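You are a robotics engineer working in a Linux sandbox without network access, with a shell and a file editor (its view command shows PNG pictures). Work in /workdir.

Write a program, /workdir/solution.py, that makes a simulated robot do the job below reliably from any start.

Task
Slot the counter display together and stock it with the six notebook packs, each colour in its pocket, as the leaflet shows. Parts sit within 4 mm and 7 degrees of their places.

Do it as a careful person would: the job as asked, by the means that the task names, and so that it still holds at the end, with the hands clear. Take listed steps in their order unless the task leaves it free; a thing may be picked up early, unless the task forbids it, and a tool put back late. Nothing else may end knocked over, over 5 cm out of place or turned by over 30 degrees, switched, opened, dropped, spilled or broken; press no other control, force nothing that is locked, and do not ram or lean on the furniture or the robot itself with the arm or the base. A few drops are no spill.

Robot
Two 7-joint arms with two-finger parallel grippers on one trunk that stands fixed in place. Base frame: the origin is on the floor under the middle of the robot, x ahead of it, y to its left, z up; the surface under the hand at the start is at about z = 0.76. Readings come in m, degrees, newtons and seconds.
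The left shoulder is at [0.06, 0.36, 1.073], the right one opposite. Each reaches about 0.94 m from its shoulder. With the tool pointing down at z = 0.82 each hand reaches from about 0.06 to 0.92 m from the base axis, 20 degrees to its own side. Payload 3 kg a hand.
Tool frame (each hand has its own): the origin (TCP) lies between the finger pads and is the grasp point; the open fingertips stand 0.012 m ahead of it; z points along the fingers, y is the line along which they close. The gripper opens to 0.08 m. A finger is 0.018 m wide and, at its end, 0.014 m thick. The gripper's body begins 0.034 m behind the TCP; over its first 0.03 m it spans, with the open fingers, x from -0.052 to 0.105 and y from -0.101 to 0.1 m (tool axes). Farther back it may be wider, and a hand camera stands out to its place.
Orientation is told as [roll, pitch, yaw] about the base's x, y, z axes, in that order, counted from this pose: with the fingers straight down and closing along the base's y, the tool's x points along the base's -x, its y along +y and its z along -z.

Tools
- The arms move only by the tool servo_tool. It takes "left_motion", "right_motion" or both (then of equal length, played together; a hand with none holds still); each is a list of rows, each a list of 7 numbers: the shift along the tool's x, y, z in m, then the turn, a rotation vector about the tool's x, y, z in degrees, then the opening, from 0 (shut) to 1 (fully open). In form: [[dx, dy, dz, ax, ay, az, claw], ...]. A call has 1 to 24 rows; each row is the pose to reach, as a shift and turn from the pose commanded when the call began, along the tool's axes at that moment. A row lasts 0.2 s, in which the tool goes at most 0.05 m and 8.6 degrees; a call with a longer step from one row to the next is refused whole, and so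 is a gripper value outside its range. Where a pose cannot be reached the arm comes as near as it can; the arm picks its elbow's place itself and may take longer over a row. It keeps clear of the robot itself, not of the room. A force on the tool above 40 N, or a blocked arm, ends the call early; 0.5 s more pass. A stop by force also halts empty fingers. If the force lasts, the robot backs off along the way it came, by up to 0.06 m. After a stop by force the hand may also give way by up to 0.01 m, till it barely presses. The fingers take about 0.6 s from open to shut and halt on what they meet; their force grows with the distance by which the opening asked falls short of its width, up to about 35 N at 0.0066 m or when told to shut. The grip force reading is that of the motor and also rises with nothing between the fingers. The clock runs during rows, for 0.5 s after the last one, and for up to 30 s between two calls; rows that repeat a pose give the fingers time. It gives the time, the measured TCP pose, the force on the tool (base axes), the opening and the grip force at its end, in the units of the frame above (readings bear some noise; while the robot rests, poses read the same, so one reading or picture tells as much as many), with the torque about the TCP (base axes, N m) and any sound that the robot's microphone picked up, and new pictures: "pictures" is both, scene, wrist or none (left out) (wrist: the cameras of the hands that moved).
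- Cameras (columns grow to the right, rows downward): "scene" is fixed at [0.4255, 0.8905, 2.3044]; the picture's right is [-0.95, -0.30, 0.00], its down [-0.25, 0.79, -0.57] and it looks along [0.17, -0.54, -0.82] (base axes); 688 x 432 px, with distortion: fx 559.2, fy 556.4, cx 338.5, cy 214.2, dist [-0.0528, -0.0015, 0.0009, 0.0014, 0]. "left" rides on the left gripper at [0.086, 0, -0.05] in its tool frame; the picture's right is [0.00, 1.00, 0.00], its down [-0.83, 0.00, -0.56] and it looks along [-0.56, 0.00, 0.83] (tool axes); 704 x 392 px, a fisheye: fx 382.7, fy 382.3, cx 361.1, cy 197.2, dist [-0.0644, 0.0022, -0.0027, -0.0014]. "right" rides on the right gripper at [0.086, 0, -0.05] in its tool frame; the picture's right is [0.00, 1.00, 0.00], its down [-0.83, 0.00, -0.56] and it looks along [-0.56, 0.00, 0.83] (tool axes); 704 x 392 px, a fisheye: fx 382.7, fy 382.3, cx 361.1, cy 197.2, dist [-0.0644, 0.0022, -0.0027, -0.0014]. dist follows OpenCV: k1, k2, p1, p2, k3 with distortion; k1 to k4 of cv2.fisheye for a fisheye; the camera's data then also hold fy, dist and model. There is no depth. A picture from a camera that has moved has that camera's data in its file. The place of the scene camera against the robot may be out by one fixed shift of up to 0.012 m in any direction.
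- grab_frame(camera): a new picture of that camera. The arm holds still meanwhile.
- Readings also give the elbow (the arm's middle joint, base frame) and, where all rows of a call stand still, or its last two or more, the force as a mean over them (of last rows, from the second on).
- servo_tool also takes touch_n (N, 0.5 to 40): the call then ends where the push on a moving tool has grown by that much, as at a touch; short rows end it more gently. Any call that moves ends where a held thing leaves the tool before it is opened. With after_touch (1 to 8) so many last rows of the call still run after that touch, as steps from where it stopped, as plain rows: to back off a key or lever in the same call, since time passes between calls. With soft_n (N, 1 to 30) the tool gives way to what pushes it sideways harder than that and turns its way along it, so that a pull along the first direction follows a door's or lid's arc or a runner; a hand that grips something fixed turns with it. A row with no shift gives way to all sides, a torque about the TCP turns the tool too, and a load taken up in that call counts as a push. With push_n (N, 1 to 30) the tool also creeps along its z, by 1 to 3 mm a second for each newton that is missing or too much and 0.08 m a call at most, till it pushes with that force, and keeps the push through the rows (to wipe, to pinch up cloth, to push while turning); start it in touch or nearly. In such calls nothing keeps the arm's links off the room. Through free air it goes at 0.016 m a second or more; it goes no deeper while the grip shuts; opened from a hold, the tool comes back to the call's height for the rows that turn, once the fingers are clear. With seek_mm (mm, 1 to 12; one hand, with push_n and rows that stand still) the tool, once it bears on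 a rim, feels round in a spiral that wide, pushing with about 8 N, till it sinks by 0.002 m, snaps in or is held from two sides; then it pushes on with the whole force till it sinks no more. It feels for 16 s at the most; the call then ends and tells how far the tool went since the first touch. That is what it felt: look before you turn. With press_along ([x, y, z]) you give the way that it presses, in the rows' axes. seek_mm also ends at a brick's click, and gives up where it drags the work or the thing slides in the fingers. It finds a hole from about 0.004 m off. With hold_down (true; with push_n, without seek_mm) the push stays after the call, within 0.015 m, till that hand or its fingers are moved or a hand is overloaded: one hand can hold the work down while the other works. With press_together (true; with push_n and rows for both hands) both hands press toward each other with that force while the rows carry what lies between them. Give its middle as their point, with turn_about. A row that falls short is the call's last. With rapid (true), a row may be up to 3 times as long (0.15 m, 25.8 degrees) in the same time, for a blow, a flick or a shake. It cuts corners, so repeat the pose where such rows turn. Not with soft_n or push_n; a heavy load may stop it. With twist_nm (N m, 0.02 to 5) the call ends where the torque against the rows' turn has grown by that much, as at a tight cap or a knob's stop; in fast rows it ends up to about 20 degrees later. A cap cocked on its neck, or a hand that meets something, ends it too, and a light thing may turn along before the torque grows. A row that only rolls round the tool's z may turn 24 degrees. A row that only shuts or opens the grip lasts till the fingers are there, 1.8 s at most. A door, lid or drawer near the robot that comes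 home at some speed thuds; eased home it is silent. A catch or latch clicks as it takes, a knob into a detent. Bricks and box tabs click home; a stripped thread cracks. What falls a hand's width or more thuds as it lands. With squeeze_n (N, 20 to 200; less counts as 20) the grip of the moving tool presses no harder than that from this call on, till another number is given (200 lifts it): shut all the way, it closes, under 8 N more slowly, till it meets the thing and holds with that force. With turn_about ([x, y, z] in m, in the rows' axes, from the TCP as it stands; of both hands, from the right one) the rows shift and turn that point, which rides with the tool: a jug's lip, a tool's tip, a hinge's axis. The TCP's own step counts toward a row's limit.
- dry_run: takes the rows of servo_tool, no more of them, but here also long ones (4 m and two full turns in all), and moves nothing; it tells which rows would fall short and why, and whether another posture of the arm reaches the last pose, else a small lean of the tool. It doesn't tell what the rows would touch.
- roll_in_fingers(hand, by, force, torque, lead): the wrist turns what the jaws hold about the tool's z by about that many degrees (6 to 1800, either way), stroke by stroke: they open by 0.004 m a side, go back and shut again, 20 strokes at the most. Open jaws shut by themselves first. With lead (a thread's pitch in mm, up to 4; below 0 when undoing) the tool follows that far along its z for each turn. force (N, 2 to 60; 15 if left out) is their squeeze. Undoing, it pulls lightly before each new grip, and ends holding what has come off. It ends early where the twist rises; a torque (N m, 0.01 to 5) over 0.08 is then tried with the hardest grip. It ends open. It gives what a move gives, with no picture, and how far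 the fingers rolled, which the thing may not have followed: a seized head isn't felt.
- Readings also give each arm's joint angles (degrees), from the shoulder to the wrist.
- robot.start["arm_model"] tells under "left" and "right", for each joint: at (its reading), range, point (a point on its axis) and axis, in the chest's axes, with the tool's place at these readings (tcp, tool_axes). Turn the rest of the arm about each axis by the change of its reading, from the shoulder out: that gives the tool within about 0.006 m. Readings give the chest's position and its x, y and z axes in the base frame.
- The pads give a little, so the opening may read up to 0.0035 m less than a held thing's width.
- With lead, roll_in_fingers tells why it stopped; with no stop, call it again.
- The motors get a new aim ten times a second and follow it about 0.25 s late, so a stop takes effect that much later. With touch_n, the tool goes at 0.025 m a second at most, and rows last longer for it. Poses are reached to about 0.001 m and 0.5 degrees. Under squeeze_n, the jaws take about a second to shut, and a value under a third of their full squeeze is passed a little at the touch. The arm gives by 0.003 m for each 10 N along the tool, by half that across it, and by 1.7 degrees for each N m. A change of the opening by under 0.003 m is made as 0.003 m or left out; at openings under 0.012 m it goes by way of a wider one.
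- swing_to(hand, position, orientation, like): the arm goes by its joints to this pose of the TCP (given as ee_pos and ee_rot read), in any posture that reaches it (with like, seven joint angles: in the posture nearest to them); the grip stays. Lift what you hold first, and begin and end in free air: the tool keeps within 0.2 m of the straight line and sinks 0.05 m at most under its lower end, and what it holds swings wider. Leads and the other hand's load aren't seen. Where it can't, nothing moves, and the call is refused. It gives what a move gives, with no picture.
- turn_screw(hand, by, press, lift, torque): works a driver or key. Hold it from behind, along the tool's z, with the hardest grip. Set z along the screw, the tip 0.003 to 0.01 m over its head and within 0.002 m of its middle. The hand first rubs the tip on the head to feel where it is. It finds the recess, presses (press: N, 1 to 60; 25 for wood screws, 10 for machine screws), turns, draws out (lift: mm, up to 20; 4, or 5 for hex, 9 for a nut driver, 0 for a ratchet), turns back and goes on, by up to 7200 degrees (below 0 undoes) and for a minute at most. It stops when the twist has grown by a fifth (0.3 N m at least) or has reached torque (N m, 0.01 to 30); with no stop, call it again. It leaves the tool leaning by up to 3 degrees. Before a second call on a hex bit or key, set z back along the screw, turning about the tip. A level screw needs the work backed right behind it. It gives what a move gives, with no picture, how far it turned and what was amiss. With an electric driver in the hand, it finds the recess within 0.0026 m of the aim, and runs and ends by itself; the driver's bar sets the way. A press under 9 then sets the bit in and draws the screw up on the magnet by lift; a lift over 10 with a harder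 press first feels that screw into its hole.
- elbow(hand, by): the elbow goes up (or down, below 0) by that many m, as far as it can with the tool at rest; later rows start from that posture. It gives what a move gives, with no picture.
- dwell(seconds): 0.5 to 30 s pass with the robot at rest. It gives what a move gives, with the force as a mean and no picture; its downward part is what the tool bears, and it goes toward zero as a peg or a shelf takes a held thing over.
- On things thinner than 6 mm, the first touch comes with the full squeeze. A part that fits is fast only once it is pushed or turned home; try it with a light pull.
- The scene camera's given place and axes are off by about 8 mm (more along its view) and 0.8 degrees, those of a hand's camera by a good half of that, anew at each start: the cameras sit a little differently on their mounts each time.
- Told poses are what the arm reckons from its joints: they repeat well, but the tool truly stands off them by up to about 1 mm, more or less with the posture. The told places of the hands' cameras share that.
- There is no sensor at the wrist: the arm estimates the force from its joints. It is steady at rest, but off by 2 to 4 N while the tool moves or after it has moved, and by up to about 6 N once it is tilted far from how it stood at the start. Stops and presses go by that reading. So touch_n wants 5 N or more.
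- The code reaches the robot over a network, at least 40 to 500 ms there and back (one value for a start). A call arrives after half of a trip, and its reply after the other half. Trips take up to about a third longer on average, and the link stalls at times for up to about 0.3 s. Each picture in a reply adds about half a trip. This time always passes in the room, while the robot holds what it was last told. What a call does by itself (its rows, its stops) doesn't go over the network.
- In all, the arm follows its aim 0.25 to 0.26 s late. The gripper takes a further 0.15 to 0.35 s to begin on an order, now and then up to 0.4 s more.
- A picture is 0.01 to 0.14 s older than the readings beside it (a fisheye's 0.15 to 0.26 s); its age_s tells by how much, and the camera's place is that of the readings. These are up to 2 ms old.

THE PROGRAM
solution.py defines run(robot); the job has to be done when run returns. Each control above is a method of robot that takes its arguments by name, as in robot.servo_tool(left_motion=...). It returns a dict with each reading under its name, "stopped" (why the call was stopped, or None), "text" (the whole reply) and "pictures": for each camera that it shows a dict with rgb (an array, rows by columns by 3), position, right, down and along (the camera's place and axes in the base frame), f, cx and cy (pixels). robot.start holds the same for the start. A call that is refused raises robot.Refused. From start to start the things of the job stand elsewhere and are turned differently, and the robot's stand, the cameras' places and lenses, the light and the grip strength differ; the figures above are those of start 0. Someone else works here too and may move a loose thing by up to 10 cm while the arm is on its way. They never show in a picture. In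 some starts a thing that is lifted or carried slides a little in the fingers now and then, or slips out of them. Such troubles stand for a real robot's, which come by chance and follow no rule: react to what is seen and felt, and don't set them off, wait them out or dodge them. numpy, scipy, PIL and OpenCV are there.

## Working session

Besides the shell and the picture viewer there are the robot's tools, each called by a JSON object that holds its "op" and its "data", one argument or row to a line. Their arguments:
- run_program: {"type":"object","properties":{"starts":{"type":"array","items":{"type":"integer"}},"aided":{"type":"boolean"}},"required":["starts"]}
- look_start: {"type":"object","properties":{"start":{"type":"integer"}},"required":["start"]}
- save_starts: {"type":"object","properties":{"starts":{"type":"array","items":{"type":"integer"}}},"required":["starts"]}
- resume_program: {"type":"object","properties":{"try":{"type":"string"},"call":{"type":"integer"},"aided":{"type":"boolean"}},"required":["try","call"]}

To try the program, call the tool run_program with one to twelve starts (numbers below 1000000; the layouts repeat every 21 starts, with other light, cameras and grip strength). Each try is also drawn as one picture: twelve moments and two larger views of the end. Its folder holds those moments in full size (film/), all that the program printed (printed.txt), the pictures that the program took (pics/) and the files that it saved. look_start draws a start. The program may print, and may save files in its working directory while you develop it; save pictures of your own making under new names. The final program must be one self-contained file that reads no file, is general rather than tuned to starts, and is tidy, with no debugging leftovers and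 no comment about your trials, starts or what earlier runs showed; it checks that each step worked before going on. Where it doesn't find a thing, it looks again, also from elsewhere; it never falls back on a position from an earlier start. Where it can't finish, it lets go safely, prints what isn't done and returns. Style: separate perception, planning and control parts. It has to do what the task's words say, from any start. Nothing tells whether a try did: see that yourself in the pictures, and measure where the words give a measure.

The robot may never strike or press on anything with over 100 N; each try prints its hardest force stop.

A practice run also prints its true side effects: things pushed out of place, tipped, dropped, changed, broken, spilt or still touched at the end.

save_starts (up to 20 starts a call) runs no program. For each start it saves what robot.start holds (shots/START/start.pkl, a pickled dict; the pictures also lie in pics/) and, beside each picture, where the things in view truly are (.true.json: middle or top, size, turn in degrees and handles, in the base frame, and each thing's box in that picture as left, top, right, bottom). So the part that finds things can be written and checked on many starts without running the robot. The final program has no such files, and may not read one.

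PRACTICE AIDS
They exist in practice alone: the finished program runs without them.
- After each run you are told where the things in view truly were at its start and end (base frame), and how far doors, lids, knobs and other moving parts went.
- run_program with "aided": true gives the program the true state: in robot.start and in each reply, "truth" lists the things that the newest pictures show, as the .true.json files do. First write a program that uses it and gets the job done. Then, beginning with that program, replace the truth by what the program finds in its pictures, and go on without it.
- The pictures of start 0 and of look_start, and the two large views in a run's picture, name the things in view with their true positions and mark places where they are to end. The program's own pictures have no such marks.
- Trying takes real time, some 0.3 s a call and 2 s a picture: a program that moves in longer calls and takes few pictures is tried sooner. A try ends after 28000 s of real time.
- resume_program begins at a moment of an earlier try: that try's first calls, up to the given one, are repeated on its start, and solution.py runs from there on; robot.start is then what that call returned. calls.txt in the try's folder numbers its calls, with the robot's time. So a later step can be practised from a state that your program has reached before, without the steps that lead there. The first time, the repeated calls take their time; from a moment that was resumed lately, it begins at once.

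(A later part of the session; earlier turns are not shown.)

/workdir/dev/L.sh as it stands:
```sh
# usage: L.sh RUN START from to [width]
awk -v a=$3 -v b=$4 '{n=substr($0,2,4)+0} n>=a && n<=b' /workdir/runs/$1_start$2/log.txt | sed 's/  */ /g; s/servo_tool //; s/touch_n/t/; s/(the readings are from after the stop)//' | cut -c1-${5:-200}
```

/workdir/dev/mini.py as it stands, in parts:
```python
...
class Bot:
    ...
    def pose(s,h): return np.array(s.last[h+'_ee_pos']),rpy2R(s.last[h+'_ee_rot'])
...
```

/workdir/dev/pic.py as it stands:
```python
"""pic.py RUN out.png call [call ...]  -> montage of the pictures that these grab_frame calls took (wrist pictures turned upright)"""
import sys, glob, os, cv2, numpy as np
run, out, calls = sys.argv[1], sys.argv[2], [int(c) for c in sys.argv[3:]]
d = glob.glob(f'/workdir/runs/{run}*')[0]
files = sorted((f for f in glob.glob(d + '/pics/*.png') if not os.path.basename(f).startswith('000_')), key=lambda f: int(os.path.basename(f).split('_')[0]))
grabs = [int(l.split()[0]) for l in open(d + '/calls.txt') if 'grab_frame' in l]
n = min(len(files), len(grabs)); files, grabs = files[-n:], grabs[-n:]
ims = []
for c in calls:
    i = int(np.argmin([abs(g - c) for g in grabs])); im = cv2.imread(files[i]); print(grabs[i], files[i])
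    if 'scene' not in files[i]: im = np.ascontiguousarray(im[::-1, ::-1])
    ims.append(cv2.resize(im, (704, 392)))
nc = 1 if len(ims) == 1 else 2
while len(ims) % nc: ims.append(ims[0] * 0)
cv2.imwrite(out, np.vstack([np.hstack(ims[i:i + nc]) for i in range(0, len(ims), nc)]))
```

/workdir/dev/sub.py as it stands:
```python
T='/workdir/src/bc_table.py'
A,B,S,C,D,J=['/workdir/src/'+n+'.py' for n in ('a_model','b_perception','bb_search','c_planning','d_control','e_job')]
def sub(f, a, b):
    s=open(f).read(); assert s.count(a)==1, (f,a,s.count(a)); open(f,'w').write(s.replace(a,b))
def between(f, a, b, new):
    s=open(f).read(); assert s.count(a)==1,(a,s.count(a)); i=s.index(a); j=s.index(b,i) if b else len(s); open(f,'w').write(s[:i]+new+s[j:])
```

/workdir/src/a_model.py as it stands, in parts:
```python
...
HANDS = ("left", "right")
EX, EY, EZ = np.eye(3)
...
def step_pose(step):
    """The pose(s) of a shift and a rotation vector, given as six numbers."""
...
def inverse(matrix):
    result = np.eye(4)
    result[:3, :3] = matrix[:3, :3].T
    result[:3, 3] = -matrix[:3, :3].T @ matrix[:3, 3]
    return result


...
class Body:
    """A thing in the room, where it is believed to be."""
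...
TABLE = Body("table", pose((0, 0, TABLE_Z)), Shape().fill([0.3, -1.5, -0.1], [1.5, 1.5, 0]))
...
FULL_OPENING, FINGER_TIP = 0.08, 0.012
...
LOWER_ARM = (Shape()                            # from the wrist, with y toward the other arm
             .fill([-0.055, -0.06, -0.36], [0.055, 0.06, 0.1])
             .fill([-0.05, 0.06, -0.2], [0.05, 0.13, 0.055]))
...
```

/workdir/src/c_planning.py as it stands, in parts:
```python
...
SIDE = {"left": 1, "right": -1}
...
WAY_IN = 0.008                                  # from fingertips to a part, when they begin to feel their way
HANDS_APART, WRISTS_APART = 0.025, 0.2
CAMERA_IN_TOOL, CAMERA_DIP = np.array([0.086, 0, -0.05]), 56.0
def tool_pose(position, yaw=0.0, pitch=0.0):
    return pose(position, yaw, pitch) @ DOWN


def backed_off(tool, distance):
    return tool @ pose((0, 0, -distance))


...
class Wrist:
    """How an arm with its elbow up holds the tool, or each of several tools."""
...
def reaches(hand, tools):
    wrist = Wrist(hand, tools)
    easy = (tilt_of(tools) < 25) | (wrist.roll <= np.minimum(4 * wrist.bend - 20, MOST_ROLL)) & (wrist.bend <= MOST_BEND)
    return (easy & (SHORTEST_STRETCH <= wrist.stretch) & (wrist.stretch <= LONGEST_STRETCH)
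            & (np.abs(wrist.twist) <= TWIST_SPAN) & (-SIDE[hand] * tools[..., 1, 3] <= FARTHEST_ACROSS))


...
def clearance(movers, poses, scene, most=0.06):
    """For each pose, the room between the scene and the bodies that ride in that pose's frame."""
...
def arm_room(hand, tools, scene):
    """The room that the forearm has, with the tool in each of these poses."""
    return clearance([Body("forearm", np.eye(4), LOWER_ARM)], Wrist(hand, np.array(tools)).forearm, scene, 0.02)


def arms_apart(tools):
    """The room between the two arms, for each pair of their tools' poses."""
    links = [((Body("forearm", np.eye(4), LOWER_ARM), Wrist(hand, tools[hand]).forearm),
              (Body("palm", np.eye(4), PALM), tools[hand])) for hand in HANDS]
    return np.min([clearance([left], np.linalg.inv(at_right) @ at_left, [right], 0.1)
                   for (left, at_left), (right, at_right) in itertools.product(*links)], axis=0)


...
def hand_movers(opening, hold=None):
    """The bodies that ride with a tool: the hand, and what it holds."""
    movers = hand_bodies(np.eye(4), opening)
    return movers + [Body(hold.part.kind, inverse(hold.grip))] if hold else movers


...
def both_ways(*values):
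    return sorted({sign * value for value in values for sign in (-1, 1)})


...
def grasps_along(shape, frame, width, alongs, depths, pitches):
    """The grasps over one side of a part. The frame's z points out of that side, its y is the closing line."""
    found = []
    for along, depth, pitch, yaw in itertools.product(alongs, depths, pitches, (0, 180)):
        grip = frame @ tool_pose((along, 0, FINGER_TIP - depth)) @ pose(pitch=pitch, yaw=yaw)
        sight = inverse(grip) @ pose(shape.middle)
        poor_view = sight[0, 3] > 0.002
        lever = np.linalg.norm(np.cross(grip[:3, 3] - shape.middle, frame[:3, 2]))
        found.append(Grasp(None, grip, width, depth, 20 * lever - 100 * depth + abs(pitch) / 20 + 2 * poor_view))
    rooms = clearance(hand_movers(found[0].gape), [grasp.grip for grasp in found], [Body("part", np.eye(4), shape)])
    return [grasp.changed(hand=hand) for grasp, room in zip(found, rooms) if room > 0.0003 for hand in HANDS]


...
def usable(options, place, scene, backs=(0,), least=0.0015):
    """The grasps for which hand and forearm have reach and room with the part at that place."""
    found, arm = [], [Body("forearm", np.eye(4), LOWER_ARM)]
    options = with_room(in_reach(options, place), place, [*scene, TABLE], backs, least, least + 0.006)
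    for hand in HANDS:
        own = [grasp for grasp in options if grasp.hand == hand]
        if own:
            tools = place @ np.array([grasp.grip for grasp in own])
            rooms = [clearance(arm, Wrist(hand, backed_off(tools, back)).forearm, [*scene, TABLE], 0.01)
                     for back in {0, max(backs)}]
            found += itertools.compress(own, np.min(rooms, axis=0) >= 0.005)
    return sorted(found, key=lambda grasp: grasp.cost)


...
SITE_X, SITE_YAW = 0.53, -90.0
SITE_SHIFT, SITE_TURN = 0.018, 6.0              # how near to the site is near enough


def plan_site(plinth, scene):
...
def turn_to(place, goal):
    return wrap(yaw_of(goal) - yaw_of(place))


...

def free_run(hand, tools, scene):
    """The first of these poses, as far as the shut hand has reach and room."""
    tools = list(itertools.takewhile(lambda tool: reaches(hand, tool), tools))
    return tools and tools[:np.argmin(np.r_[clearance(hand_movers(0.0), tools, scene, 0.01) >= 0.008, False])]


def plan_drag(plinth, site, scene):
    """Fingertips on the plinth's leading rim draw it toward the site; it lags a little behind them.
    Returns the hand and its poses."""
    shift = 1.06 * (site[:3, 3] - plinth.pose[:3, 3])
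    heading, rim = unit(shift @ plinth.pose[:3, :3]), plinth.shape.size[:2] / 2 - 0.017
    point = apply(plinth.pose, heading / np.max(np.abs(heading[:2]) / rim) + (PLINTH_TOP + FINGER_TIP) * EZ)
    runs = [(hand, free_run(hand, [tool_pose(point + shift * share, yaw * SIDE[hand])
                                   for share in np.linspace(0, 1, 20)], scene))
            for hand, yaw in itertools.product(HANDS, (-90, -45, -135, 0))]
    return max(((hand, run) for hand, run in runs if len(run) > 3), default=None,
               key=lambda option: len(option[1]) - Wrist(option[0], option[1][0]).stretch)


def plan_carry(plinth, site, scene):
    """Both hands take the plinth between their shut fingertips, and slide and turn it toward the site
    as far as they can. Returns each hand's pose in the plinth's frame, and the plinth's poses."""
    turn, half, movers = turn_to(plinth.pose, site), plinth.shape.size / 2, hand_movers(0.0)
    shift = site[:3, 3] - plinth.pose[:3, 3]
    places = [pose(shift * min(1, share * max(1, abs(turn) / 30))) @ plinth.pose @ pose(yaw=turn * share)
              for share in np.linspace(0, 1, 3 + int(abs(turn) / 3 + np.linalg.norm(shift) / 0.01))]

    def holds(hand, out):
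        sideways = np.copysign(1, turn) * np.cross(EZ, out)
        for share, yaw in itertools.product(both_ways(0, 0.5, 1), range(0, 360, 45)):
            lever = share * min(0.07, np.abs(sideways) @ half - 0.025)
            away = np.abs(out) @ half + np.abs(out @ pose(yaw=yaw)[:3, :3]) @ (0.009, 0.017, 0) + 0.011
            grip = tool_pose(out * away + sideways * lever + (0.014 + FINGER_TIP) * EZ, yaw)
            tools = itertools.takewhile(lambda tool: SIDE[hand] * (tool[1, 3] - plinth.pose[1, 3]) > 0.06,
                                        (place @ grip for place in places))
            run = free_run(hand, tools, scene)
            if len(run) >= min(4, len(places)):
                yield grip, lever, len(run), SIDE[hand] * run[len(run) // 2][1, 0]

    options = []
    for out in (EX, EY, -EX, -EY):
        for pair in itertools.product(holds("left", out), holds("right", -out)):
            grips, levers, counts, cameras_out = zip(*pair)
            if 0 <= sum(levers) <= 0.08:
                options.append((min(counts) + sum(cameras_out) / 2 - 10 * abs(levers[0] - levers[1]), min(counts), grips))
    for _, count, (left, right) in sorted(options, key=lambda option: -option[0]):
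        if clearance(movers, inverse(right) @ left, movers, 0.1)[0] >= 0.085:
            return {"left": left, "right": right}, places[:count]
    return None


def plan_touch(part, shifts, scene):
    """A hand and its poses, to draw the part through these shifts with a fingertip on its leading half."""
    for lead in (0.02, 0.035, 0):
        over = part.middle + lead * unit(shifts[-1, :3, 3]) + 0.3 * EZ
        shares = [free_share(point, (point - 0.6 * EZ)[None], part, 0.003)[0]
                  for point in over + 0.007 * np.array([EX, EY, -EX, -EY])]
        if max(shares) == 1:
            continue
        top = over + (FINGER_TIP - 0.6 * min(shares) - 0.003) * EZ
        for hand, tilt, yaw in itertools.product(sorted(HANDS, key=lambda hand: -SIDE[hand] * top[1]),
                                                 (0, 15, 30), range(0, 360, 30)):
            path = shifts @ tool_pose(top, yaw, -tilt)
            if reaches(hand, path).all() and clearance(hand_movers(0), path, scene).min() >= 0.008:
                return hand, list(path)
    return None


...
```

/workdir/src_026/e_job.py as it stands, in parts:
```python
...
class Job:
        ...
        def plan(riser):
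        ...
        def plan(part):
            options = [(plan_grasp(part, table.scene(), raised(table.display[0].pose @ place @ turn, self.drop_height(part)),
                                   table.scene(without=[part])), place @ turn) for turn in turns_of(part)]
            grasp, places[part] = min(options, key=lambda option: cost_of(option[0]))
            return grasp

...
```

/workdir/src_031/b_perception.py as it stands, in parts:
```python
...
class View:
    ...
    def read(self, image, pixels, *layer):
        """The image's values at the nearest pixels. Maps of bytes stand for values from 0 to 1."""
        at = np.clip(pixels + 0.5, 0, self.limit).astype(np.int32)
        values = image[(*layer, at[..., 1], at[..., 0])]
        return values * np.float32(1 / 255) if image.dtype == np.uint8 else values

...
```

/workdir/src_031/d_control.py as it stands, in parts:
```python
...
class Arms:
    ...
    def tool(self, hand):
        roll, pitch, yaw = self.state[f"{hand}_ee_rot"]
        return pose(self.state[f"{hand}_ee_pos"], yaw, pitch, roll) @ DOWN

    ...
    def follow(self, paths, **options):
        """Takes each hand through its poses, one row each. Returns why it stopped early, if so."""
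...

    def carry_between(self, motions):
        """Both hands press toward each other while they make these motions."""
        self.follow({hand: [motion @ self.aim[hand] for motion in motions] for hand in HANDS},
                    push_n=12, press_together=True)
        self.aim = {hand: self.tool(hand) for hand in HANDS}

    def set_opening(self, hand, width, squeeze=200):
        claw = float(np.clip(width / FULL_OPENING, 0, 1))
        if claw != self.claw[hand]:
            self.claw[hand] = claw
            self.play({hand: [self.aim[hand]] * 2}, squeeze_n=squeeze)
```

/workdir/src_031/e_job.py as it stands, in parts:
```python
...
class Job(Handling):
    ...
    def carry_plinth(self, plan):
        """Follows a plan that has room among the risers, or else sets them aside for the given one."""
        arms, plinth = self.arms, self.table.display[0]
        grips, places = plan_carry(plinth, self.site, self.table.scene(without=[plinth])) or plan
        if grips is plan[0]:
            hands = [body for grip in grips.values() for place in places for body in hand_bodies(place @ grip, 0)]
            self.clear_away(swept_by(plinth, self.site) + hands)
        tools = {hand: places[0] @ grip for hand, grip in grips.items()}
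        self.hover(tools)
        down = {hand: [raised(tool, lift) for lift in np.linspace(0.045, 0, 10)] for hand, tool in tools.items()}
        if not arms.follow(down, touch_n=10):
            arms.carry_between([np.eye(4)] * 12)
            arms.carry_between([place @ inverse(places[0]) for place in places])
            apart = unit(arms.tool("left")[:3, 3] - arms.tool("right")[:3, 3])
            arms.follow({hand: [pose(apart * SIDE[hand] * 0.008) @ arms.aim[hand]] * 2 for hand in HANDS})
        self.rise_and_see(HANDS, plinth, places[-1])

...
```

{"op": "resume_program", "data": {
  "try": "031_start47",
  "call": 107
}}

```text
start 47: the program ran to its end; ended at 278 s after 8 calls; force stops 0; side effects: show plinth is still touched; picture: runs/034_start47/film.png
truly, at the start (base frame, m): display plinth middle [0.76, -0.041, 0.773], turned -2.0 degrees; stepped side panel middle [0.787, 0.345, 0.842], turned -81.0 degrees; stepped side panel middle [0.826, 0.351, 0.842], turned -81.0 degrees; stepped side panel middle [0.866, 0.357, 0.842], turned -81.0 degrees; price board middle [0.63, 0.312, 0.788], turned -81.0 degrees; low cross board middle [0.709, 0.324, 0.803], turned -81.0 degrees; high cross board middle [0.749, 0.33, 0.818], turned -81.0 degrees; tall cross board middle [0.907, 0.355, 0.833], turned -81.0 degrees; low riser middle [0.423, 0.194, 0.775], turned 13.0 degrees; low riser middle [0.593, -0.221, 0.775], turned 64.0 degrees; tall riser middle [0.516, 0.028, 0.79], turned -176.0 degrees; tall riser middle [0.47, -0.376, 0.79], turned 51.0 degrees; blue notebook pack middle [0.742, -0.389, 0.839], turned -93.0 degrees; orange notebook pack middle [0.808, -0.262, 0.839], turned -93.0 degrees; red notebook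 pack middle [0.688, -0.257, 0.839], turned -93.0 degrees; green notebook pack middle [0.802, -0.392, 0.839], turned -93.0 degrees
truly, at the end (base frame, m): display plinth middle [0.527, 0.004, 0.773], turned -79.0 degrees; stepped side panel middle [0.787, 0.345, 0.842], turned -81.0 degrees; stepped side panel middle [0.826, 0.351, 0.842], turned -81.0 degrees; stepped side panel middle [0.866, 0.357, 0.842], turned -81.0 degrees; price board middle [0.63, 0.312, 0.788], turned -81.0 degrees; low cross board middle [0.709, 0.324, 0.803], turned -81.0 degrees; high cross board middle [0.749, 0.33, 0.818], turned -81.0 degrees; tall cross board middle [0.907, 0.355, 0.833], turned -81.0 degrees; low riser middle [0.389, 0.258, 0.775], turned 90.0 degrees; low riser middle [0.391, -0.289, 0.775], turned -90.0 degrees; tall riser middle [0.512, 0.31, 0.79], turned 180.0 degrees; tall riser middle [0.47, -0.376, 0.79], turned 51.0 degrees; blue notebook pack middle [0.742, -0.389, 0.839], turned -93.0 degrees; orange notebook pack middle [0.808, -0.262, 0.839], turned -93.0 degrees; red notebook pack middle [0.688, -0.257, 0.839], turned -93.0 degrees; green notebook pack middle [0.802, -0.392, 0.839], turned -93.0 degrees
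start None l [0.4849, 0.1435, 0.7861] F[-8.1, 10.8, 4.7] q[42.9, 22.9, -13.2, 139.9, 16.4, 18.6, -43.6] r [0.5776, -0.1359, 0.7861] F[4.5, -10.7, 0.0] q[54.5, 35.8, -29.0, 121.3, 33.2, 30.8, -119.9] []
0 None l [0.4907, 0.1448, 0.7849] F[-6.7, 9.7, 0.7] q[41.7, 23.5, -12.6, 139.0, 15.8, 18.9, -46.2] r [0.5719, -0.1385, 0.7861] F[3.7, -9.4, 0.2] q[55.2, 35.2, -29.4, 122.5, 33.6, 30.4, -117.8] []
1 None l [0.4979, 0.1469, 0.7846] F[-6.9, 7.2, -4.9] q[40.4, 24.0, -12.1, 137.9, 15.0, 19.5, -49.0] r [0.5648, -0.1403, 0.7864] F[3.2, -9.2, 1.4] q[56.1, 34.4, -29.9, 124.2, 34.1, 29.3, -115.3] []
2 None l [0.5052, 0.1481, 0.7843] F[-6.1, 6.6, -0.9] q[39.2, 24.6, -11.6, 136.9, 14.3, 19.8, -51.4] r [0.5584, -0.1416, 0.7865] F[4.5, -11.9, 0.5] q[56.8, 33.9, -30.2, 125.2, 34.5, 29.5, -113.0] []
3 None l [0.5108, 0.1493, 0.7844] F[-6.2, 8.2, -3.3] q[38.3, 25.0, -11.3, 136.0, 13.6, 20.3, -53.6] r [0.5519, -0.1427, 0.7863] F[4.3, -10.5, 0.2] q[57.5, 33.2, -30.4, 126.7, 35.2, 28.4, -111.0] []
4 None l [0.5176, 0.1505, 0.7846] F[-6.9, 11.0, 0.3] q[37.2, 25.5, -10.8, 134.9, 12.8, 20.8, -56.2] r [0.545, -0.1433, 0.7866] F[3.4, -11.4, 1.2] q[58.6, 32.7, -31.0, 127.9, 35.5, 28.0, -108.1] []
5 None l [0.5252, 0.1507, 0.7849] F[-3.5, 10.9, -0.5] q[36.2, 26.1, -10.3, 133.4, 12.0, 21.8, -58.6] r [0.5379, -0.1441, 0.786] F[3.1, -12.0, 2.6] q[59.2, 32.1, -31.1, 129.2, 36.1, 27.3, -106.3] []
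6 None l [0.5324, 0.1516, 0.7848] F[-3.2, 11.3, -1.0] q[35.2, 26.6, -9.9, 132.3, 11.4, 22.2, -60.8] r [0.5311, -0.1437, 0.7859] F[1.5, -10.5, 1.1] q[60.0, 31.5, -31.2, 130.4, 36.9, 26.6, -103.9] []
7 None l [0.5383, 0.1512, 0.7845] F[-2.4, 9.7, 0.4] q[34.3, 27.1, -9.3, 131.4, 10.6, 22.3, -63.4] r [0.5247, -0.1437, 0.7856] F[2.2, -12.0, 0.8] q[61.0, 31.1, -31.7, 131.3, 37.3, 26.6, -101.1] []
```

```bash
cd /workdir && python - <<'E'
exec(open('/workdir/dev/sub.py').read())
between(C,'def free_run(hand, tools, scene):','def plan_drag(','''def leading(flags):
    """How many of the flags are set, from the first one on."""
    return int(np.argmin(np.r_[flags, False]))


def free_run(hand, tools, scene):
    """The first of these poses, as far as the shut hand and its arm have reach and room."""
    tools = np.array(tools)
    free = (clearance(hand_movers(0.0), tools, scene, 0.01) >= 0.008) & (arm_room(hand, tools, scene) >= 0.01)
    return tools[:leading(reaches(hand, tools) & free)]


''')
between(C,'def plan_carry(plinth, site, scene):','def plan_touch(','''def plan_carry(plinth, site, scene):
    """Both hands lean outward, take the plinth between their shut fingertips, and slide and turn it toward
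    the site as far as they can. Returns each hand's pose in the plinth's frame, and the plinth's poses."""
    turn, half, shift = turn_to(plinth.pose, site), plinth.shape.size / 2, site[:3, 3] - plinth.pose[:3, 3]
    places = np.array([pose(shift * min(1, share * max(1, abs(turn) / 30))) @ plinth.pose @ pose(yaw=turn * share)
                       for share in np.linspace(0, 1, 3 + int(abs(turn) / 3 + np.linalg.norm(shift) / 0.01))])

    def hold(hand, out, share):
        sideways, options = np.copysign(1, turn) * np.cross(EZ, out), []
        lever = share * min(0.07, np.abs(sideways) @ half - 0.025)
        for yaw in range(0, 360, 45):
            away = np.abs(out) @ half + np.abs(out @ pose(yaw=yaw)[:3, :3]) @ (0.009, 0.017, 0) + 0.011
            tip = step_pose([*out * away + sideways * lever + 0.015 * EZ, *np.cross(EZ, out) * CARRY_LEAN])
            grip = tip @ tool_pose(FINGER_TIP * EZ, yaw)
            run = free_run(hand, places @ grip, scene)
            options.append((len(run), SIDE[hand] * (places[len(run) // 2] @ grip)[1, 0], lever, grip))
        return max(options, key=lambda option: option[0] + option[1])

    plans = []
    for out in (EX, EY, -EX, -EY):
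        if (plinth.pose[1, :3] @ out) > 0.2:
            holds = [[hold(hand, SIDE[hand] * out, share) for share in both_ways(0, 0.5, 1)] for hand in HANDS]
            for counts, cameras_out, levers, grips in itertools.starmap(zip, itertools.product(*holds)):
                grips = dict(zip(HANDS, grips))
                count = min(*counts, leading(arms_apart({hand: places @ grips[hand] for hand in HANDS}) >= ARMS_APART))
                if count >= min(4, len(places)) and 0 <= sum(levers) <= 0.08:
                    plans.append((count + sum(cameras_out) / 2 - 10 * np.ptp(levers), grips, places[:count]))
    return max(plans, key=lambda plan: plan[0])[1:] if plans else None


''')
sub(C,'''HANDS_APART, WRISTS_APART = 0.025, 0.2''','''HANDS_APART, WRISTS_APART, ARMS_APART = 0.025, 0.2, 0.07''')
sub(C,'''SITE_SHIFT, SITE_TURN = 0.018, 6.0              # how near to the site is near enough
''','''SITE_SHIFT, SITE_TURN = 0.018, 6.0              # how near to the site is near enough
CARRY_LEAN = 15.0
''')
sub(C,'''            if reaches(hand, path).all() and clearance(hand_movers(0), path, scene).min() >= 0.008:
                return hand, list(path)''','''            if len(free_run(hand, path, scene)) == len(path):
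                return hand, path''')
sub(C,'''    found, arm = [], [Body("forearm", np.eye(4), LOWER_ARM)]
''','''    found = []
''')
sub(C,'''            rooms = [clearance(arm, Wrist(hand, backed_off(tools, back)).forearm, [*scene, TABLE], 0.01)
                     for back in {0, max(backs)}]''','''            rooms = [arm_room(hand, backed_off(tools, back), [*scene, TABLE]) for back in {0, max(backs)}]''')
between(D,'    def carry_between(self, motions):','    def set_opening(','''    def carry_between(self, motions):
        """Both hands press toward each other, and keep that hold while they make these motions."""
        stopped = self.follow({hand: [self.aim[hand]] * 12 for hand in HANDS}, push_n=12, press_together=True)
        self.aim = {hand: self.tool(hand) for hand in HANDS}
        if not stopped:
            self.follow({hand: motions @ self.aim[hand] for hand in HANDS})

''')
sub(J,'''            arms.carry_between([np.eye(4)] * 12)
            arms.carry_between([place @ inverse(places[0]) for place in places])
''','''            arms.carry_between(places @ inverse(places[0]))
''')
E
cat dev/pp.sh; cat dev/mini.py | head -120
```

```text
cd /workdir/dev
F='s/panel:l57d40/P/g; s/lowris/lr/g; s/tallri/tr/g; s/ calls.*pics//; s/priceb/b1/; s/lowboa/b2/; s/highbo/b3/; s/tallbo/b4/; s/header/H/g; s/bluepa/k1/; s/orange/k2/; s/redpac/k3/; s/greenp/k4/; s/pinkpa/k5/; s/purple/k6/'
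(python paper.py 0 1 2 3 4 5 6 7 8 9 > /tmp/p1 2>&1 &  python paper.py 10 11 12 13 14 15 16 17 18 19 >/tmp/p2 2>&1; wait); cat /tmp/p1 /tmp/p2 | sed -e "$F" | cut -c1-560
import numpy as np, cv2, pickle
from scipy.spatial.transform import Rotation as Rot
np.set_printoptions(precision=4,suppress=True,linewidth=200)
R0=np.diag([-1.,1,-1])
def rpy2R(rpy): return Rot.from_euler('xyz',rpy,degrees=True).as_matrix()@R0
class Bot:
    def __init__(s,robot):
        s.r=robot; s.last=robot.start; s.shots={}
        s.open={h:s.last[h+'_gripper_width']/0.08 for h in ('left','right')}
        s.cmd={h:s.pose(h) for h in ('left','right')}
    def pose(s,h): return np.array(s.last[h+'_ee_pos']),rpy2R(s.last[h+'_ee_rot'])
    def move(s,h,p=None,R=None,op=None,step=0.045,astep=8,hold=0,quiet=False,**kw):
        p0,Rr=s.cmd[h]
        p=p0 if p is None else np.array(p,float); R=Rr if R is None else R
        if op is not None: s.open[h]=op
        for _ in range(4):
            p0,Rr=s.cmd[h]
            d=Rr.T@(p-p0); rv=Rot.from_matrix(Rr.T@R).as_rotvec(degrees=True)
            n=max(1,int(np.ceil(max(np.linalg.norm(d)/step,np.linalg.norm(rv)/astep))))
            fr=[min(1,(i+1)/n) for i in range(min(n+hold,24))]
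            rows=[[*(d*f),*(rv*f),min(1,s.open[h])] for f in fr]
            s.last=s.r.servo_tool(**{h+'_motion':[[float(x) for x in r] for r in rows]},**kw)
            s.cmd[h]=(p0+Rr@d*fr[-1],Rr@Rot.from_rotvec(rv*fr[-1],degrees=True).as_matrix())
            if s.last['stopped']: print('STOP',s.last['stopped']); s.cmd[h]=s.pose(h); break
            if n<=24: break
        p0,Rr=s.pose(h)
        if np.linalg.norm(p0-s.cmd[h][0])>0.005 or 'push_n' in kw: s.cmd[h]=s.pose(h)
        if not quiet: print(h,'at',p0,s.last[h+'_ee_rot'],'err',np.round((p-p0)*1000,1),np.round(Rot.from_matrix(R@Rr.T).as_rotvec(degrees=True),1),'F',s.last[h+'_contact_force'],'w',s.last[h+'_gripper_width'],s.last[h+'_gripper_force'],'t',s.last['time_s'])
        return s.last
    def shot(s,h,name):
        r=s.r.grab_frame(camera=h); p=dict(r['pictures'][h]); s.shots[name]=p
        if h!='scene': p.update(hand=h,ee=s.pose(h),width=s.last[h+'_gripper_width'],q=s.last[h+'_joint angles'])
        return p
    def save(s,fn='shots.pkl'): pickle.dump(s.shots,open(fn,'wb'))
```

```bash
cd /workdir && sed -n 1,450p src/b_perception.py
```

```text
# ======================================================================================
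# PERCEPTION
# ======================================================================================

WORK_AREA = ((0.33, 1.08), (-0.68, 0.68))

# How a thing on the table is first spotted: a colour, the heights at which it shows, its blur,
# where on the thing it is, the thing's possible turns, and how far off the spot may be.
ANY_TURN, HALF_TURN, FACING = range(0, 360, 30), range(0, 180, 30), range(-150, -29, 30)
CLUES = {
    "plinth": ("wood", [0.026], 0.045, (0, 0), ANY_TURN, 0.045),
    "board rack": ("navy", [0.09, 0.12], 0.025, (0, 0.06), FACING, 0.06),
    "pack rack": ("cover", [0.1, 0.13], 0.05, (0, 0), FACING, 0.07),
    "post stand": ("wood", [0.15, 0.18, 0.21, 0.24], 0.004, (0.04, 0), ANY_TURN, 0.025),
    "low riser": ("wood", [0.025], 0.012, (0, 0), HALF_TURN, 0.03),
    "tall riser": ("wood", [0.045], 0.012, (0, 0), HALF_TURN, 0.03),
}


def spread_out(image, blur):
    size = 2 * int(blur) + 1
    return cv2.GaussianBlur(cv2.dilate(image, np.ones((size, size))), (0, 0), blur * 0.7)


def direction_bins(normals):
    """Which of a view's edge maps goes with each direction across an edge."""
    return np.rint(np.arctan2(normals[..., 1], normals[..., 0]) * (View.BINS / np.pi)).astype(np.int32) % View.BINS


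class View:
    """One picture of a hand's fisheye camera, with that camera's place."""

    BINS = 8

    def __init__(self, picture, hand, mount, tools, openings):
        self.hand, self.rgb = hand, np.asarray(picture["rgb"])
        axes = np.array([picture["right"], picture["down"], picture["along"]], float).T
        self.told = np.eye(4)
        self.told[:3, :3] = Rotation.from_matrix(axes).as_matrix()
        self.told[:3, 3] = picture["position"]
        self.pose = self.told @ mount
        self.focus = np.array([picture["f"], picture.get("fy", picture["f"])], np.float32)
        self.centre = np.array([picture["cx"], picture["cy"]], np.float32)
        self.dist = [float(k) for k in picture["dist"][:4]]
        self.limit = np.array(self.rgb.shape[1::-1]) - 1
        self.hands = [body for h in HANDS for body in hand_bodies(tools[h], openings[h])
                      if h != hand or body.kind == "fingers"]
        self.image = np.sqrt(cv2.GaussianBlur(self.rgb.astype(np.float32), (0, 0), 0.7) + 12) * 20
        self.maps = {}

    def project(self, points):
        return self.project_local(apply(inverse(self.pose), points))

    def project_local(self, local):
        radius = np.hypot(local[..., 0], local[..., 1]) + 1e-9
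        angle = np.minimum(np.arctan2(radius, local[..., 2]), 1.4)
        a, (k1, k2, k3, k4) = angle * angle, self.dist
        scale = angle * (1 + a * (k1 + a * (k2 + a * (k3 + a * k4)))) / radius
        return local[..., :2] * scale[..., None] * self.focus + self.centre

    def shows(self, pixels, border=5):
        inside = np.all((pixels >= border) & (pixels <= self.limit - border), axis=-1)
        return inside & (np.linalg.norm(pixels - self.centre, axis=-1) < 0.97 * self.focus[0])

    def read(self, image, pixels, *layer):
        """The image's values at the nearest pixels. Maps of bytes stand for values from 0 to 1."""
        at = np.clip(pixels + 0.5, 0, self.limit).astype(np.int32)
        values = image[(*layer, at[..., 1], at[..., 0])]
        return values * np.float32(1 / 255) if image.dtype == np.uint8 else values

    def chroma(self):
        if "chroma" not in self.maps:
            smooth = cv2.GaussianBlur(self.rgb.astype(np.float32), (0, 0), 1.0) + 2
            sample = smooth[::6, ::6].reshape(-1, 3)
            tint = np.abs(sample / sample.mean(1, keepdims=True) - 1).max(1)
            grey = sample[(tint < 0.13) & (sample[:, 1] > 70)]
            white = np.median(grey, 0) if len(grey) > 100 else np.array([175.0, 180.0, 172.0])
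            red, green, blue = cv2.split(smooth / white.astype(np.float32))
            total = red + green + blue
            self.maps["chroma"] = ((red - green) / total, (blue - green) / total, total / 3)
        return self.maps["chroma"]

    def colour_map(self, colour, blur=0.0):
        """How much each pixel has that colour, from 0 to 1."""
        if (colour, blur) not in self.maps:
            if blur:
                result = cv2.GaussianBlur(self.colour_map(colour), (0, 0), blur)
            else:
                a, b, light = self.chroma()
                if colour == "cover":
                    result = np.max([self.colour_map(c) for row in POCKETS for c in row], axis=0)
                else:
                    a0, b0 = COLOURS[colour]
                    width = 0.045 + 0.2 * np.hypot(a0, b0)
                    result = 1 / (1 + (((a - a0) ** 2 + (b - b0) ** 2) / np.float32(width ** 2)) ** 3)
                    floor = {"white": 0.3, "wood": 0.12}.get(colour, 0.04)
                    result = (255 * result * np.clip(light / floor - 0.5, 0, 1)).astype(np.uint8)
                result[[0, -1]], result[:, [0, -1]] = 0, 0
            self.maps[colour, blur] = result
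        return self.maps[colour, blur]

    def edge_maps(self, blur=0.0):
        """For each direction across an edge, how much of such an edge each pixel shows."""
        if ("edges", blur) not in self.maps:
            if blur:
                result = [spread_out(layer, blur) for layer in self.edge_maps()]
            else:
                gx, gy = (cv2.Sobel(self.image, cv2.CV_32F, *d, scale=0.125) for d in ((1, 0), (0, 1)))
                xx, xy, yy = (cv2.GaussianBlur((p * q).sum(2), (0, 0), 0.7)
                              for p, q in ((gx, gx), (gx, gy), (gy, gy)))
                result = []
                for angle in np.arange(self.BINS) * 2 * np.pi / self.BINS:
                    across = (xx - yy) * np.float32(np.cos(angle)) + xy * np.float32(2 * np.sin(angle))
                    across = np.sqrt(np.maximum(across - 0.4 * (xx + yy), 0))
                    result.append((255 * across / (across + 5)).astype(np.uint8))
            result = np.array(result)
            result[:, [0, -1]], result[:, :, [0, -1]] = 0, 0
            self.maps["edges", blur] = result
        return self.maps["edges", blur]


def free_share(eye, points, body, margin):
    """How much of the way from the eye to each point is free of the body, grown by the margin."""
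    to_local = inverse(body.pose)
    start = apply(to_local, eye)
    ray = apply(to_local, points) - start
    ray = 1 / np.where(np.abs(ray) < 1e-9, 1e-9, ray)

    def entry(lows, highs, rays):
        one, two = (lows - margin - start) * rays[:, None], (highs + margin - start) * rays[:, None]
        enter, leave = np.minimum(one, two).max(2), np.maximum(one, two).min(2)
        return np.where((enter < leave) & (enter < 1) & (leave > 0), enter, 1).min(1)

    lows, highs = body.shape.lows, body.shape.highs
    shares = entry(lows.min(0)[None], highs.max(0)[None], ray)
    crossing = shares < 1
    if len(lows) > 1 and crossing.any():
        shares[crossing] = entry(lows, highs, ray[crossing])
    return shares


def hidden(eye, points, body, margin):
    return free_share(eye, points, body, margin) < 1


def in_sight(view, points, others, own=None):
    keep = view.shows(view.project(points))
    for body in [*view.hands, *others]:
        if keep.any():
            margin = -0.0003 if body is own else 0.002 if body in view.hands else 0.0007
            keep[keep] = ~hidden(view.pose[:3, 3], points[keep], body, margin)
    return keep


class Outline:
    """The points on a body's edges that a view should show."""

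    def __init__(self, view, body, scene, most=400):
        self.view, self.body = view, body
        edges = body.shape.edges
        eye = apply(inverse(body.pose), view.pose[:3, 3])
        facing = np.einsum("nkj,nj->nk", edges[:, (2, 4)], eye - edges[:, 0]) > 0
        edges, facing = edges[facing.any(1)], facing[facing.any(1)]
        keep = in_sight(view, apply(body.pose, edges[:, 0]), {*scene, body}, body)
        edges, facing = edges[keep], facing[keep]
        pixels, along, *across = (view.project(apply(body.pose, edges[:, 0] + offset)) for offset in
                                  (0, edges[:, 1] * 1e-3, edges[:, 3] * 0.1, edges[:, 5] * 0.1))
        normals = unit(along - pixels)[:, ::-1] * (1, -1)
        breadth = np.stack([((p - pixels) * normals).sum(1) * 10 for p in across], 1)
        rim = ~facing.all(1)
        inward = np.where(facing[:, 0], breadth[:, 0], breadth[:, 1])
        normals[inward > 0] *= -1
        keep = (rim | (np.abs(breadth).min(1) > 3.5)) & (np.linalg.norm(along - pixels, axis=1) > 0.25)
        keep = np.flatnonzero(keep)
        if len(keep) > most:
            keep = keep[np.linspace(0, len(keep) - 1, most).astype(int)]
        self.local, self.directions = edges[keep, 0], edges[keep, 1]
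        self.normals, self.rim = normals[keep], rim[keep]

    def __len__(self):
        return len(self.local)

    @property
    def points(self):
        return apply(self.body.pose, self.local)

    def match(self, reach):
        """Looks across the edge for it: the pixels found, and how clear each is."""
        view, normals = self.view, self.normals
        pixels = view.project(self.points)
        offsets = np.arange(-reach - 1, reach + 1.01, 0.5)
        line = pixels[:, None] + offsets[:, None] * normals[:, None]
        profile = 0
        for side in (-1.5, 0, 1.5):
            at = (line + side * normals[:, None, ::-1] * (1, -1)).astype(np.float32)
            profile = profile + cv2.remap(view.image, at[..., 0], at[..., 1], cv2.INTER_CUBIC,
                                          borderMode=cv2.BORDER_REPLICATE) / 3
        slope = np.linalg.norm(profile[:, 2:] - profile[:, :-2], axis=2)
        before, at, after = slope[:, :-2], slope[:, 1:-1], slope[:, 2:]
        offsets, line = offsets[2:-2], line[:, 2:-2]
        merit = np.where((at >= before) & (at > after), at / (at + 10), 0)
        merit = merit * np.exp(-(offsets / reach) ** 2)
        if self.body.colour != "white":
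            colour, out = view.colour_map(self.body.colour), 2 * normals[:, None]
            contrast = view.read(colour, line - out) - view.read(colour, line + out)
            merit = merit * np.where(self.rim[:, None], 1 + 0.8 * contrast, 1)
        pick = np.arange(len(self)), merit.argmax(1)
        bend = np.minimum(before[pick] - 2 * at[pick] + after[pick], -1e-6)
        offset = offsets[pick[1]] + np.clip(0.25 * (before[pick] - after[pick]) / bend, -0.5, 0.5)
        clear = np.where(merit[pick] > 0, np.clip((at[pick] - 2.5) / 7, 0, 1), 0)
        return pixels + offset[:, None] * normals, clear

    def edginess(self, pixels, blur=0.0):
        """How much of an edge that runs the expected way the picture shows at those pixels."""
        return self.view.read(self.view.edge_maps(blur), pixels, direction_bins(self.normals))

    def borne_out(self):
        found, _ = self.match(2.5)
        miss = np.linalg.norm(found - self.view.project(self.points), axis=1)
        return (miss < 1.3) & (self.edginess(found) > 0.25)


def outlines(views, bodies, scene, most=400):
    found = (Outline(view, body, scene, most) for view in views for body in bodies)
    return [outline for outline in found if len(outline)]


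def support(views, bodies, scene):
    """The share of the expected edge points that the pictures bear out."""
    good = total = 0
    for outline in outlines(views, bodies, scene):
        good, total = good + outline.borne_out().sum(), total + len(outline)
    return good / (total + 5)


def search(views, bodies, scene, frame, spans, budget=4000, finest=1.5):
    """Moves the bodies as one, within +-spans along and about the frame's axes, to where
    edges and colours fit best. Returns the score of that fit."""
    lines = outlines(views, bodies, scene, max(30, 240 // len(bodies)))
    if sum(map(len, lines)) < 10:
        return 0.0
    spans, to_frame = np.asarray(spans, float), inverse(frame)
    axes = np.flatnonzero(spans)

    def pixels_of(line, steps):
        to_camera = (inverse(line.view.pose) @ frame @ step_pose(steps) @ to_frame).astype(np.float32)
        local = line.points.astype(np.float32) @ to_camera[:, :3, :3].transpose(0, 2, 1)
        return line.view.project_local(local + to_camera[:, None, :3, 3])

    def score(steps, grain):
        total, blur = np.zeros(len(steps)), grain / 2 if grain > 2 else 0.0
        for line in lines:
            view, pixels = line.view, pixels_of(line, steps)
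            total += line.edginess(pixels, blur).sum(1)
            if line.body.colour != "white" or line.body.kind == "pack":
                name = "cover" if line.body.kind == "pack" else line.body.colour
                colour, out = view.colour_map(name, blur), max(2, 0.7 * grain) * line.normals[line.rim]
                inside = view.read(colour, pixels[:, line.rim] - out)
                outside = view.read(colour, pixels[:, line.rim] + out)
                total += (inside - 0.7 * outside).sum(1) * (0.3 if name == "cover" else 0.8)
        return total / (sum(map(len, lines)) + 15)

    probe = np.vstack([np.zeros(6), np.diag(spans * 0.01)[axes]])
    moved = np.concatenate([((p[1:] - p[0]) * line.normals).sum(2) for line in lines
                            for p in [pixels_of(line, probe)]], axis=1)
    range_px = np.percentile(np.abs(moved), 85, axis=1) * 100
    grain = finest
    while np.prod(2 * np.ceil(range_px / grain) + 1) > budget:
        grain *= 2
    counts = np.maximum(np.ceil(range_px / grain), 1).astype(int)
    stride = spans[axes] / counts

    def grid(ranges):
        steps = np.zeros((int(np.prod([len(r) for r in ranges])), 6))
        steps[:, axes] = np.array(list(itertools.product(*ranges))) * stride
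        return steps

    steps = grid([range(-n, n + 1) for n in counts])
    while True:
        scores = score(steps, grain)
        best = np.argsort(-scores)[:24]
        if grain <= finest:
            break
        grain, stride = grain / 2, stride / 2
        steps = (steps[best, None] + grid([(-1, 0, 1)] * len(axes))).reshape(-1, 6)
        steps = np.unique(steps.round(7), axis=0)
    move_bodies(bodies, frame @ step_pose(steps[best[0]]) @ to_frame)
    return float(scores[best[0]])


class Freedom:
    """Six unknowns of a fit: bodies move together in a frame, or views each in their own.
    The spread says how far along and about each axis they are expected to move."""

    def __init__(self, members, spread, frame=None):
        self.members, self.frame, self.moved = list(members), frame, np.zeros(6)
        self.spread = np.maximum(np.asarray(spread, float), [1e-6] * 3 + [1e-4] * 3)

    def slopes(self, line, points, gradient):
        """How the points' distances across their edges change with the six unknowns."""
        if line.body in self.members:
            frame, sign = self.frame, 1
        elif line.view in self.members:
            frame, sign = line.view.pose, -1
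        else:
            return np.zeros((len(points), 6))
        turning = np.cross(points - frame[:3, 3], gradient) * np.pi / 180
        return sign * np.hstack([gradient @ frame[:3, :3], turning @ frame[:3, :3]])

    def move(self, step):
        self.moved += step
        if self.frame is None:
            for view in self.members:
                view.pose = view.pose @ step_pose(step)
        else:
            move_bodies(self.members, self.frame @ step_pose(step) @ inverse(self.frame))
            self.frame = rigid(self.frame @ step_pose(step))


def refine(views, bodies, scene, freedoms, reaches=(4, 2.5, 2)):
    """Robust least squares on the distances between expected and seen edges.
    Returns the spread that is left in each freedom's unknowns."""
    spread = np.concatenate([freedom.spread for freedom in freedoms])
    normal = np.eye(len(spread))
    for reach in reaches:
        lines = outlines(views, bodies, scene)
        matches = [line.match(reach) for line in lines]
        for _ in range(3):
            normal = np.eye(len(spread))
            pull = -np.concatenate([freedom.moved for freedom in freedoms]) / spread
            for line, (found, clear) in zip(lines, matches):
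                points = line.points
                pixels = line.view.project(points + np.vstack([np.zeros(3), np.eye(3) * 1e-5])[:, None])
                gradient = ((pixels[1:] - pixels[0]) * line.normals).sum(2).T * 1e5
                miss = ((found - pixels[0]) * line.normals).sum(1)
                slopes = np.hstack([f.slopes(line, points, gradient) for f in freedoms]) * spread
                weight = clear / (1 + (miss / (0.3 * reach)) ** 2)
                normal += slopes.T @ (slopes * weight[:, None])
                pull += slopes.T @ (weight * miss)
            step = np.linalg.solve(normal, pull) * spread
            for freedom, part in zip(freedoms, step.reshape(-1, 6)):
                freedom.move(part)
    return (np.sqrt(np.diag(np.linalg.inv(normal))) * spread).reshape(-1, 6)


def fit_near(views, part, beside, scene, frame, spans, freedoms):
    """Refines a part, with the bodies beside it, from where it should be and from the best place
    within the spans. The second has to fit clearly better. Returns the support of the chosen fit."""
    movable = [part, *beside, *views]
    start, fits = [thing.pose for thing in movable], []
    for searching in (False, True):
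        for thing, place in zip(movable, start):
            thing.pose = place
        if searching:
            search(views, [part], scene, frame, spans, budget=2500)
        refine(views, [part, *beside], scene, freedoms())
        fits.append((support(views, [part], scene) + 0.06 * (not searching), [thing.pose for thing in movable]))
    fit, places = max(fits, key=lambda result: result[0])
    for thing, place in zip(movable, places):
        thing.pose = place
    return fit


def on_table(bodies, shift=0.02, turn=10.0):
    """The freedom of bodies that stand on the table with the first of them."""
    return Freedom(bodies, [shift, shift, 0, 0, 0, turn], pose(bodies[0].middle))


def unsteady(views, shift=0.0005, turn=0.1):
    """The freedoms of cameras that truly stand a little off their told places."""
    return [Freedom([view], [shift] * 3 + [turn] * 3) for view in views]


def colour_peaks(views, colour, heights, blur, scene, most):
    """Places on the table over which the views show that colour at those heights."""
    cell = 0.005
    x, y = np.meshgrid(np.arange(*WORK_AREA[0], cell), np.arange(*WORK_AREA[1], cell), indexing="ij")
    total, count = np.zeros(x.size), np.zeros(x.size)
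    for view, height in itertools.product(views, heights):
        points = np.stack([x.ravel(), y.ravel(), np.full(x.size, TABLE_Z + height)], -1)
        seen = in_sight(view, points, [])
        shown = seen * view.read(view.colour_map(colour), view.project(points))
        lit = np.flatnonzero(shown > 0.1)
        beyond = view.pose[:3, 3] + 1.5 * unit(points[lit] - view.pose[:3, 3])
        for body in scene:
            explained = lit[hidden(view.pose[:3, 3], beyond, body, 0.004)]
            seen[explained], shown[explained] = False, 0
        total, count = total + shown, count + seen
    level = total / np.maximum(count, 0.5 + len(heights) / 2)
    level = cv2.GaussianBlur(level.reshape(x.shape), (0, 0), blur / cell)
    peaks = []
    while len(peaks) < most and level.max() > 0.12:
        at = np.unravel_index(level.argmax(), level.shape)
        peaks.append(np.array([x[at], y[at], TABLE_Z]))
        level[np.hypot(x - x[at], y - y[at]) < 0.02 + 2 * blur] = 0
    return peaks


def hunt(views, bodies, scene, starts, shift, turn):
    """Tries the first body, with the others on it, near each start pose and leaves it at the best."""
    def search_from(start, spans, **options):
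        place_bodies(bodies, start)
        return search(views, bodies, [*scene, *bodies], start, spans, **options), bodies[0].pose

    found = [search_from(start, [shift, shift, 0, 0, 0, turn], budget=600, finest=5.0) for start in starts]
    found.sort(key=lambda result: -result[0])
    found = [search_from(start, [0.01, 0.01, 0, 0, 0, 5], budget=600) for _, start in found[:5]]
    if not found:
        return 0.0
    score, best = max(found, key=lambda result: result[0])
    place_bodies(bodies, best)
    refine(views, bodies, [*scene, *bodies], [on_table(bodies), *unsteady(views, 0.001, 0.2)])
    return score


def find(views, bodies, scene):
    """Looks for a thing that stands on the table, with what it holds, by its colour and then by
    its edges. Tells how well it fits."""
    colour, heights, blur, offset, yaws, shift = CLUES[bodies[0].kind]
    peaks = colour_peaks(views, colour, heights, blur, scene, 3)
    starts = [pose(peak, yaw) @ pose(-np.array([*offset, 0])) for peak in peaks for yaw in yaws]
    return hunt(views, bodies, scene, starts, shift, 15)


def find_loose(views, kinds, scene):
    """The best fitting loose thing of one of these kinds that is not yet part of the scene."""
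    found = [(find(views, [body], scene), body) for body in (Body(kind, np.eye(4)) for kind in sorted(kinds))]
    found = [(score, body) for score, body in found if support(views, [body], scene) > 0.55]
    return max(found, key=lambda result: result[0])[1] if found else None


def pack_colours(views, packs, scene):
    """The colour of each pack's front cover; each colour is given once."""
    names = [name for row in POCKETS for name in row]
    cover = np.array([[x, -0.0152, z] for x in np.linspace(-0.03, 0.035, 9) for z in np.linspace(0.05, 0.138, 12)])
    misfit = np.ones((len(packs), len(names)))
    for row, pack in enumerate(packs):
        points, tints = apply(pack.pose, cover), []
        for view in views:
            pixels = view.project(points[in_sight(view, points, scene, pack)])
            tints.extend(np.transpose([view.read(channel, pixels) for channel in view.chroma()[:2]]))
        if tints:
            misfit[row] = np.linalg.norm(np.median(tints, 0) - [COLOURS[name] for name in names], axis=1)
    _, columns = linear_sum_assignment(misfit ** 2)
    return [names[column] for column in columns]
```

```bash
cd /workdir && bash dev/L.sh 031 35 770 826 230; python dev/pic.py 031_start35 v/a.png 820 821 806 807
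```

```text
[ 774 1472.3] . {'t': 6} STOP row 14 (right hand): touch r [ 0.6262 -0.0301 1.0103] F[-0.1, -1.6, 0.5] w0.0133
[ 774 1472.3] lower 14.4 left 4.2
[ 776 1476.1] . {'t': 6} r [ 0.633 -0.0358 1.0066] F[0.1, 1.1, -0.8] w0.0133
[ 776 1476.1] lower 3.6 left 0.3
[ 778 1482.2] . {'t': 8.0} r [ 0.5955 -0.002 0.9955] F[-1.3, -2.0, 6.8] w0.0133
[ 778 1482.2] lower 16.2 left 4.2
[ 778 1482.2] inserted, height 0.7 drop 0.0
[ 783 1487.6] part post True (0.11 -0.12 -0.19 | -0.00 0.32 0.00) sup 0.77
[ 783 1487.6] ===== fit header
[ 785 1491.4] confirm board rack True (-0.20 -1.07 0.00 | -0.00 -0.00 0.18) sup 0.76
[ 785 1491.4] part header True (-0.00 -0.17 0.00 | -0.13 -0.00 0.01) sup 0.90
[ 788 1499.8] . {'t': 8.0} l [0.6515 0.3546 0.8128] F[-2.2, 2.0, 0.3] w0.0145
[ 790 1502.1] close_on header left (0.0 0.0 47.0 | 0.00 0.00 0.00) tool (651.4 354.6 813.0 | -0.42 -0.00 -89.09) True w 0.0039
[ 790 1502.1] lift header left
[ 797 1519.8] confirm plinth True (-1.58 0.98 0.00 | 0.00 0.00 0.02) sup 0.63
[ 797 1519.8] held True moved (0.15 0.45 1.62 | 0.07 0.52 0.00) disp (0.01 -0.79 -0.52 | -0.15 0.03 -0.01) rel (1.9 74.9 309.9 | 0.13 0.58 0.18) sup 0.15 0.80
[ 799 1526.1] . {'t': 8} l [0.6044 0.0528 1.0725] F[-1.6, 2.5, 0.4] w0.0039
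[ 801 1526.1] confirm plinth True (-0.87 0.58 0.52 | 0.15 -0.03 0.16) sup 0.62
[ 801 1526.1] held True moved (-0.63 0.25 0.89 | 0.07 0.27 -0.01) disp (0.54 -1.03 -0.59 | -0.19 0.02 -0.05) rel (0.0 75.3 268.9 | -0.14 0.47 0.05) sup 0.20 0.85
[ 801 1526.1] part post True (0.06 -0.06 -0.00 | 0.29 -0.06 0.03) sup 0.25
[ 801 1526.1] part post True (0.03 -0.06 -0.02 | -0.06 0.02 -0.00) sup 0.33
[ 801 1526.1] posts False (-55.1 74.7 7.8 | 0.26 0.16 -89.83) (54.8 74.4 7.8 | -0.06 0.34 -90.00)
[ 807 1532.6] confirm plinth True (-0.17 1.11 0.60 | 0.19 -0.02 -0.03) sup 0.65
[ 807 1532.6] held True moved (-0.46 0.38 0.71 | 0.05 0.48 0.00) disp (0.06 -0.61 -0.34 | -0.11 0.02 0.01) rel (-0.4 73.3 267.7 | -0.14 0.24 -0.42) sup 0.65 0.77
[ 807 1532.6] part post True (0.06 -0.05 -0.01 | 0.02 0.00 0.04) sup 0.27
[ 807 1532.6] part post True (0.03 -0.05 -0.02 | -0.06 0.07 0.01) sup 0.32
[ 807 1532.6] posts False (-55.1 74.6 7.8 | 0.28 0.16 -89.80) (54.8 74.3 7.8 | -0.12 0.41 -89.98)
[ 812 1543.5] . {'t': 8} STOP row 20 (left hand): touch l [0.6022 0.0525 1.0448] F[-3.6, 1.9, 1.6] w0.0039
[ 812 1543.5] lower 33.2 left 6.5
[ 814 1543.5] held True moved (-1.12 0.18 2.95 | 0.02 1.60 0.02) disp (-0.36 -0.19 0.16 | -0.07 0.03 0.01) rel (-0.5 72.8 243.9 | -0.00 1.73 -0.91) sup 0.53 0.80
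[ 814 1543.5] part post True (0.03 -0.03 -0.00 | 0.09 -0.07 0.03) sup 0.26
[ 814 1543.5] part post True (0.01 -0.06 0.00 | 0.64 -0.99 -0.02) sup 0.37
[ 814 1543.5] posts False (-55.1 74.6 7.8 | 0.37 0.08 -89.77) (54.7 74.3 7.8 | 0.52 -0.58 -90.00)
[ 817 1547.5] held True moved (1.95 -0.24 -1.38 | -0.03 -2.49 0.01) disp (-0.41 -0.05 0.29 | -0.06 0.02 0.01) rel (0.6 71.5 305.3 | -0.07 -0.95 -0.86) sup 0.22 0.76
[ 819 1553.4] . {'t': 8} l [0.6042 0.0538 1.0702] F[-2.0, 2.2, 0.5] w0.0039
[ 821 1553.4] held True moved (-0.02 0.05 -0.91 | -0.00 0.46 -0.00) disp (-0.15 -0.36 -0.13 | -0.08 0.05 -0.02) rel (-0.9 74.9 267.3 | -0.12 0.09 0.12) sup 0.17 0.69
[ 821 1553.4] part post True (0.06 -0.05 -0.01 | -0.04 -0.01 0.04) sup 0.27
[ 821 1553.4] part post True (-0.01 -0.05 0.01 | 0.78 -1.17 0.01) sup 0.32
[ 821 1553.4] posts True (-55.2 74.6 7.8 | 0.34 0.08 -89.73) (54.7 74.3 7.8 | 1.30 -1.75 -90.02)
[ 821 1553.4] Trouble: a post leans
[ 821 1553.4] RECOVER
[ 821 1553.4] ===== fit header
[ 822 1559.6] TRUEUP (54.7 74.3 7.8 | 1.30 -1.75 -90.02)
820 /workdir/runs/031_start35/pics/878_right.png
821 /workdir/runs/031_start35/pics/879_left.png
806 /workdir/runs/031_start35/pics/864_right.png
807 /workdir/runs/031_start35/pics/865_left.png
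```

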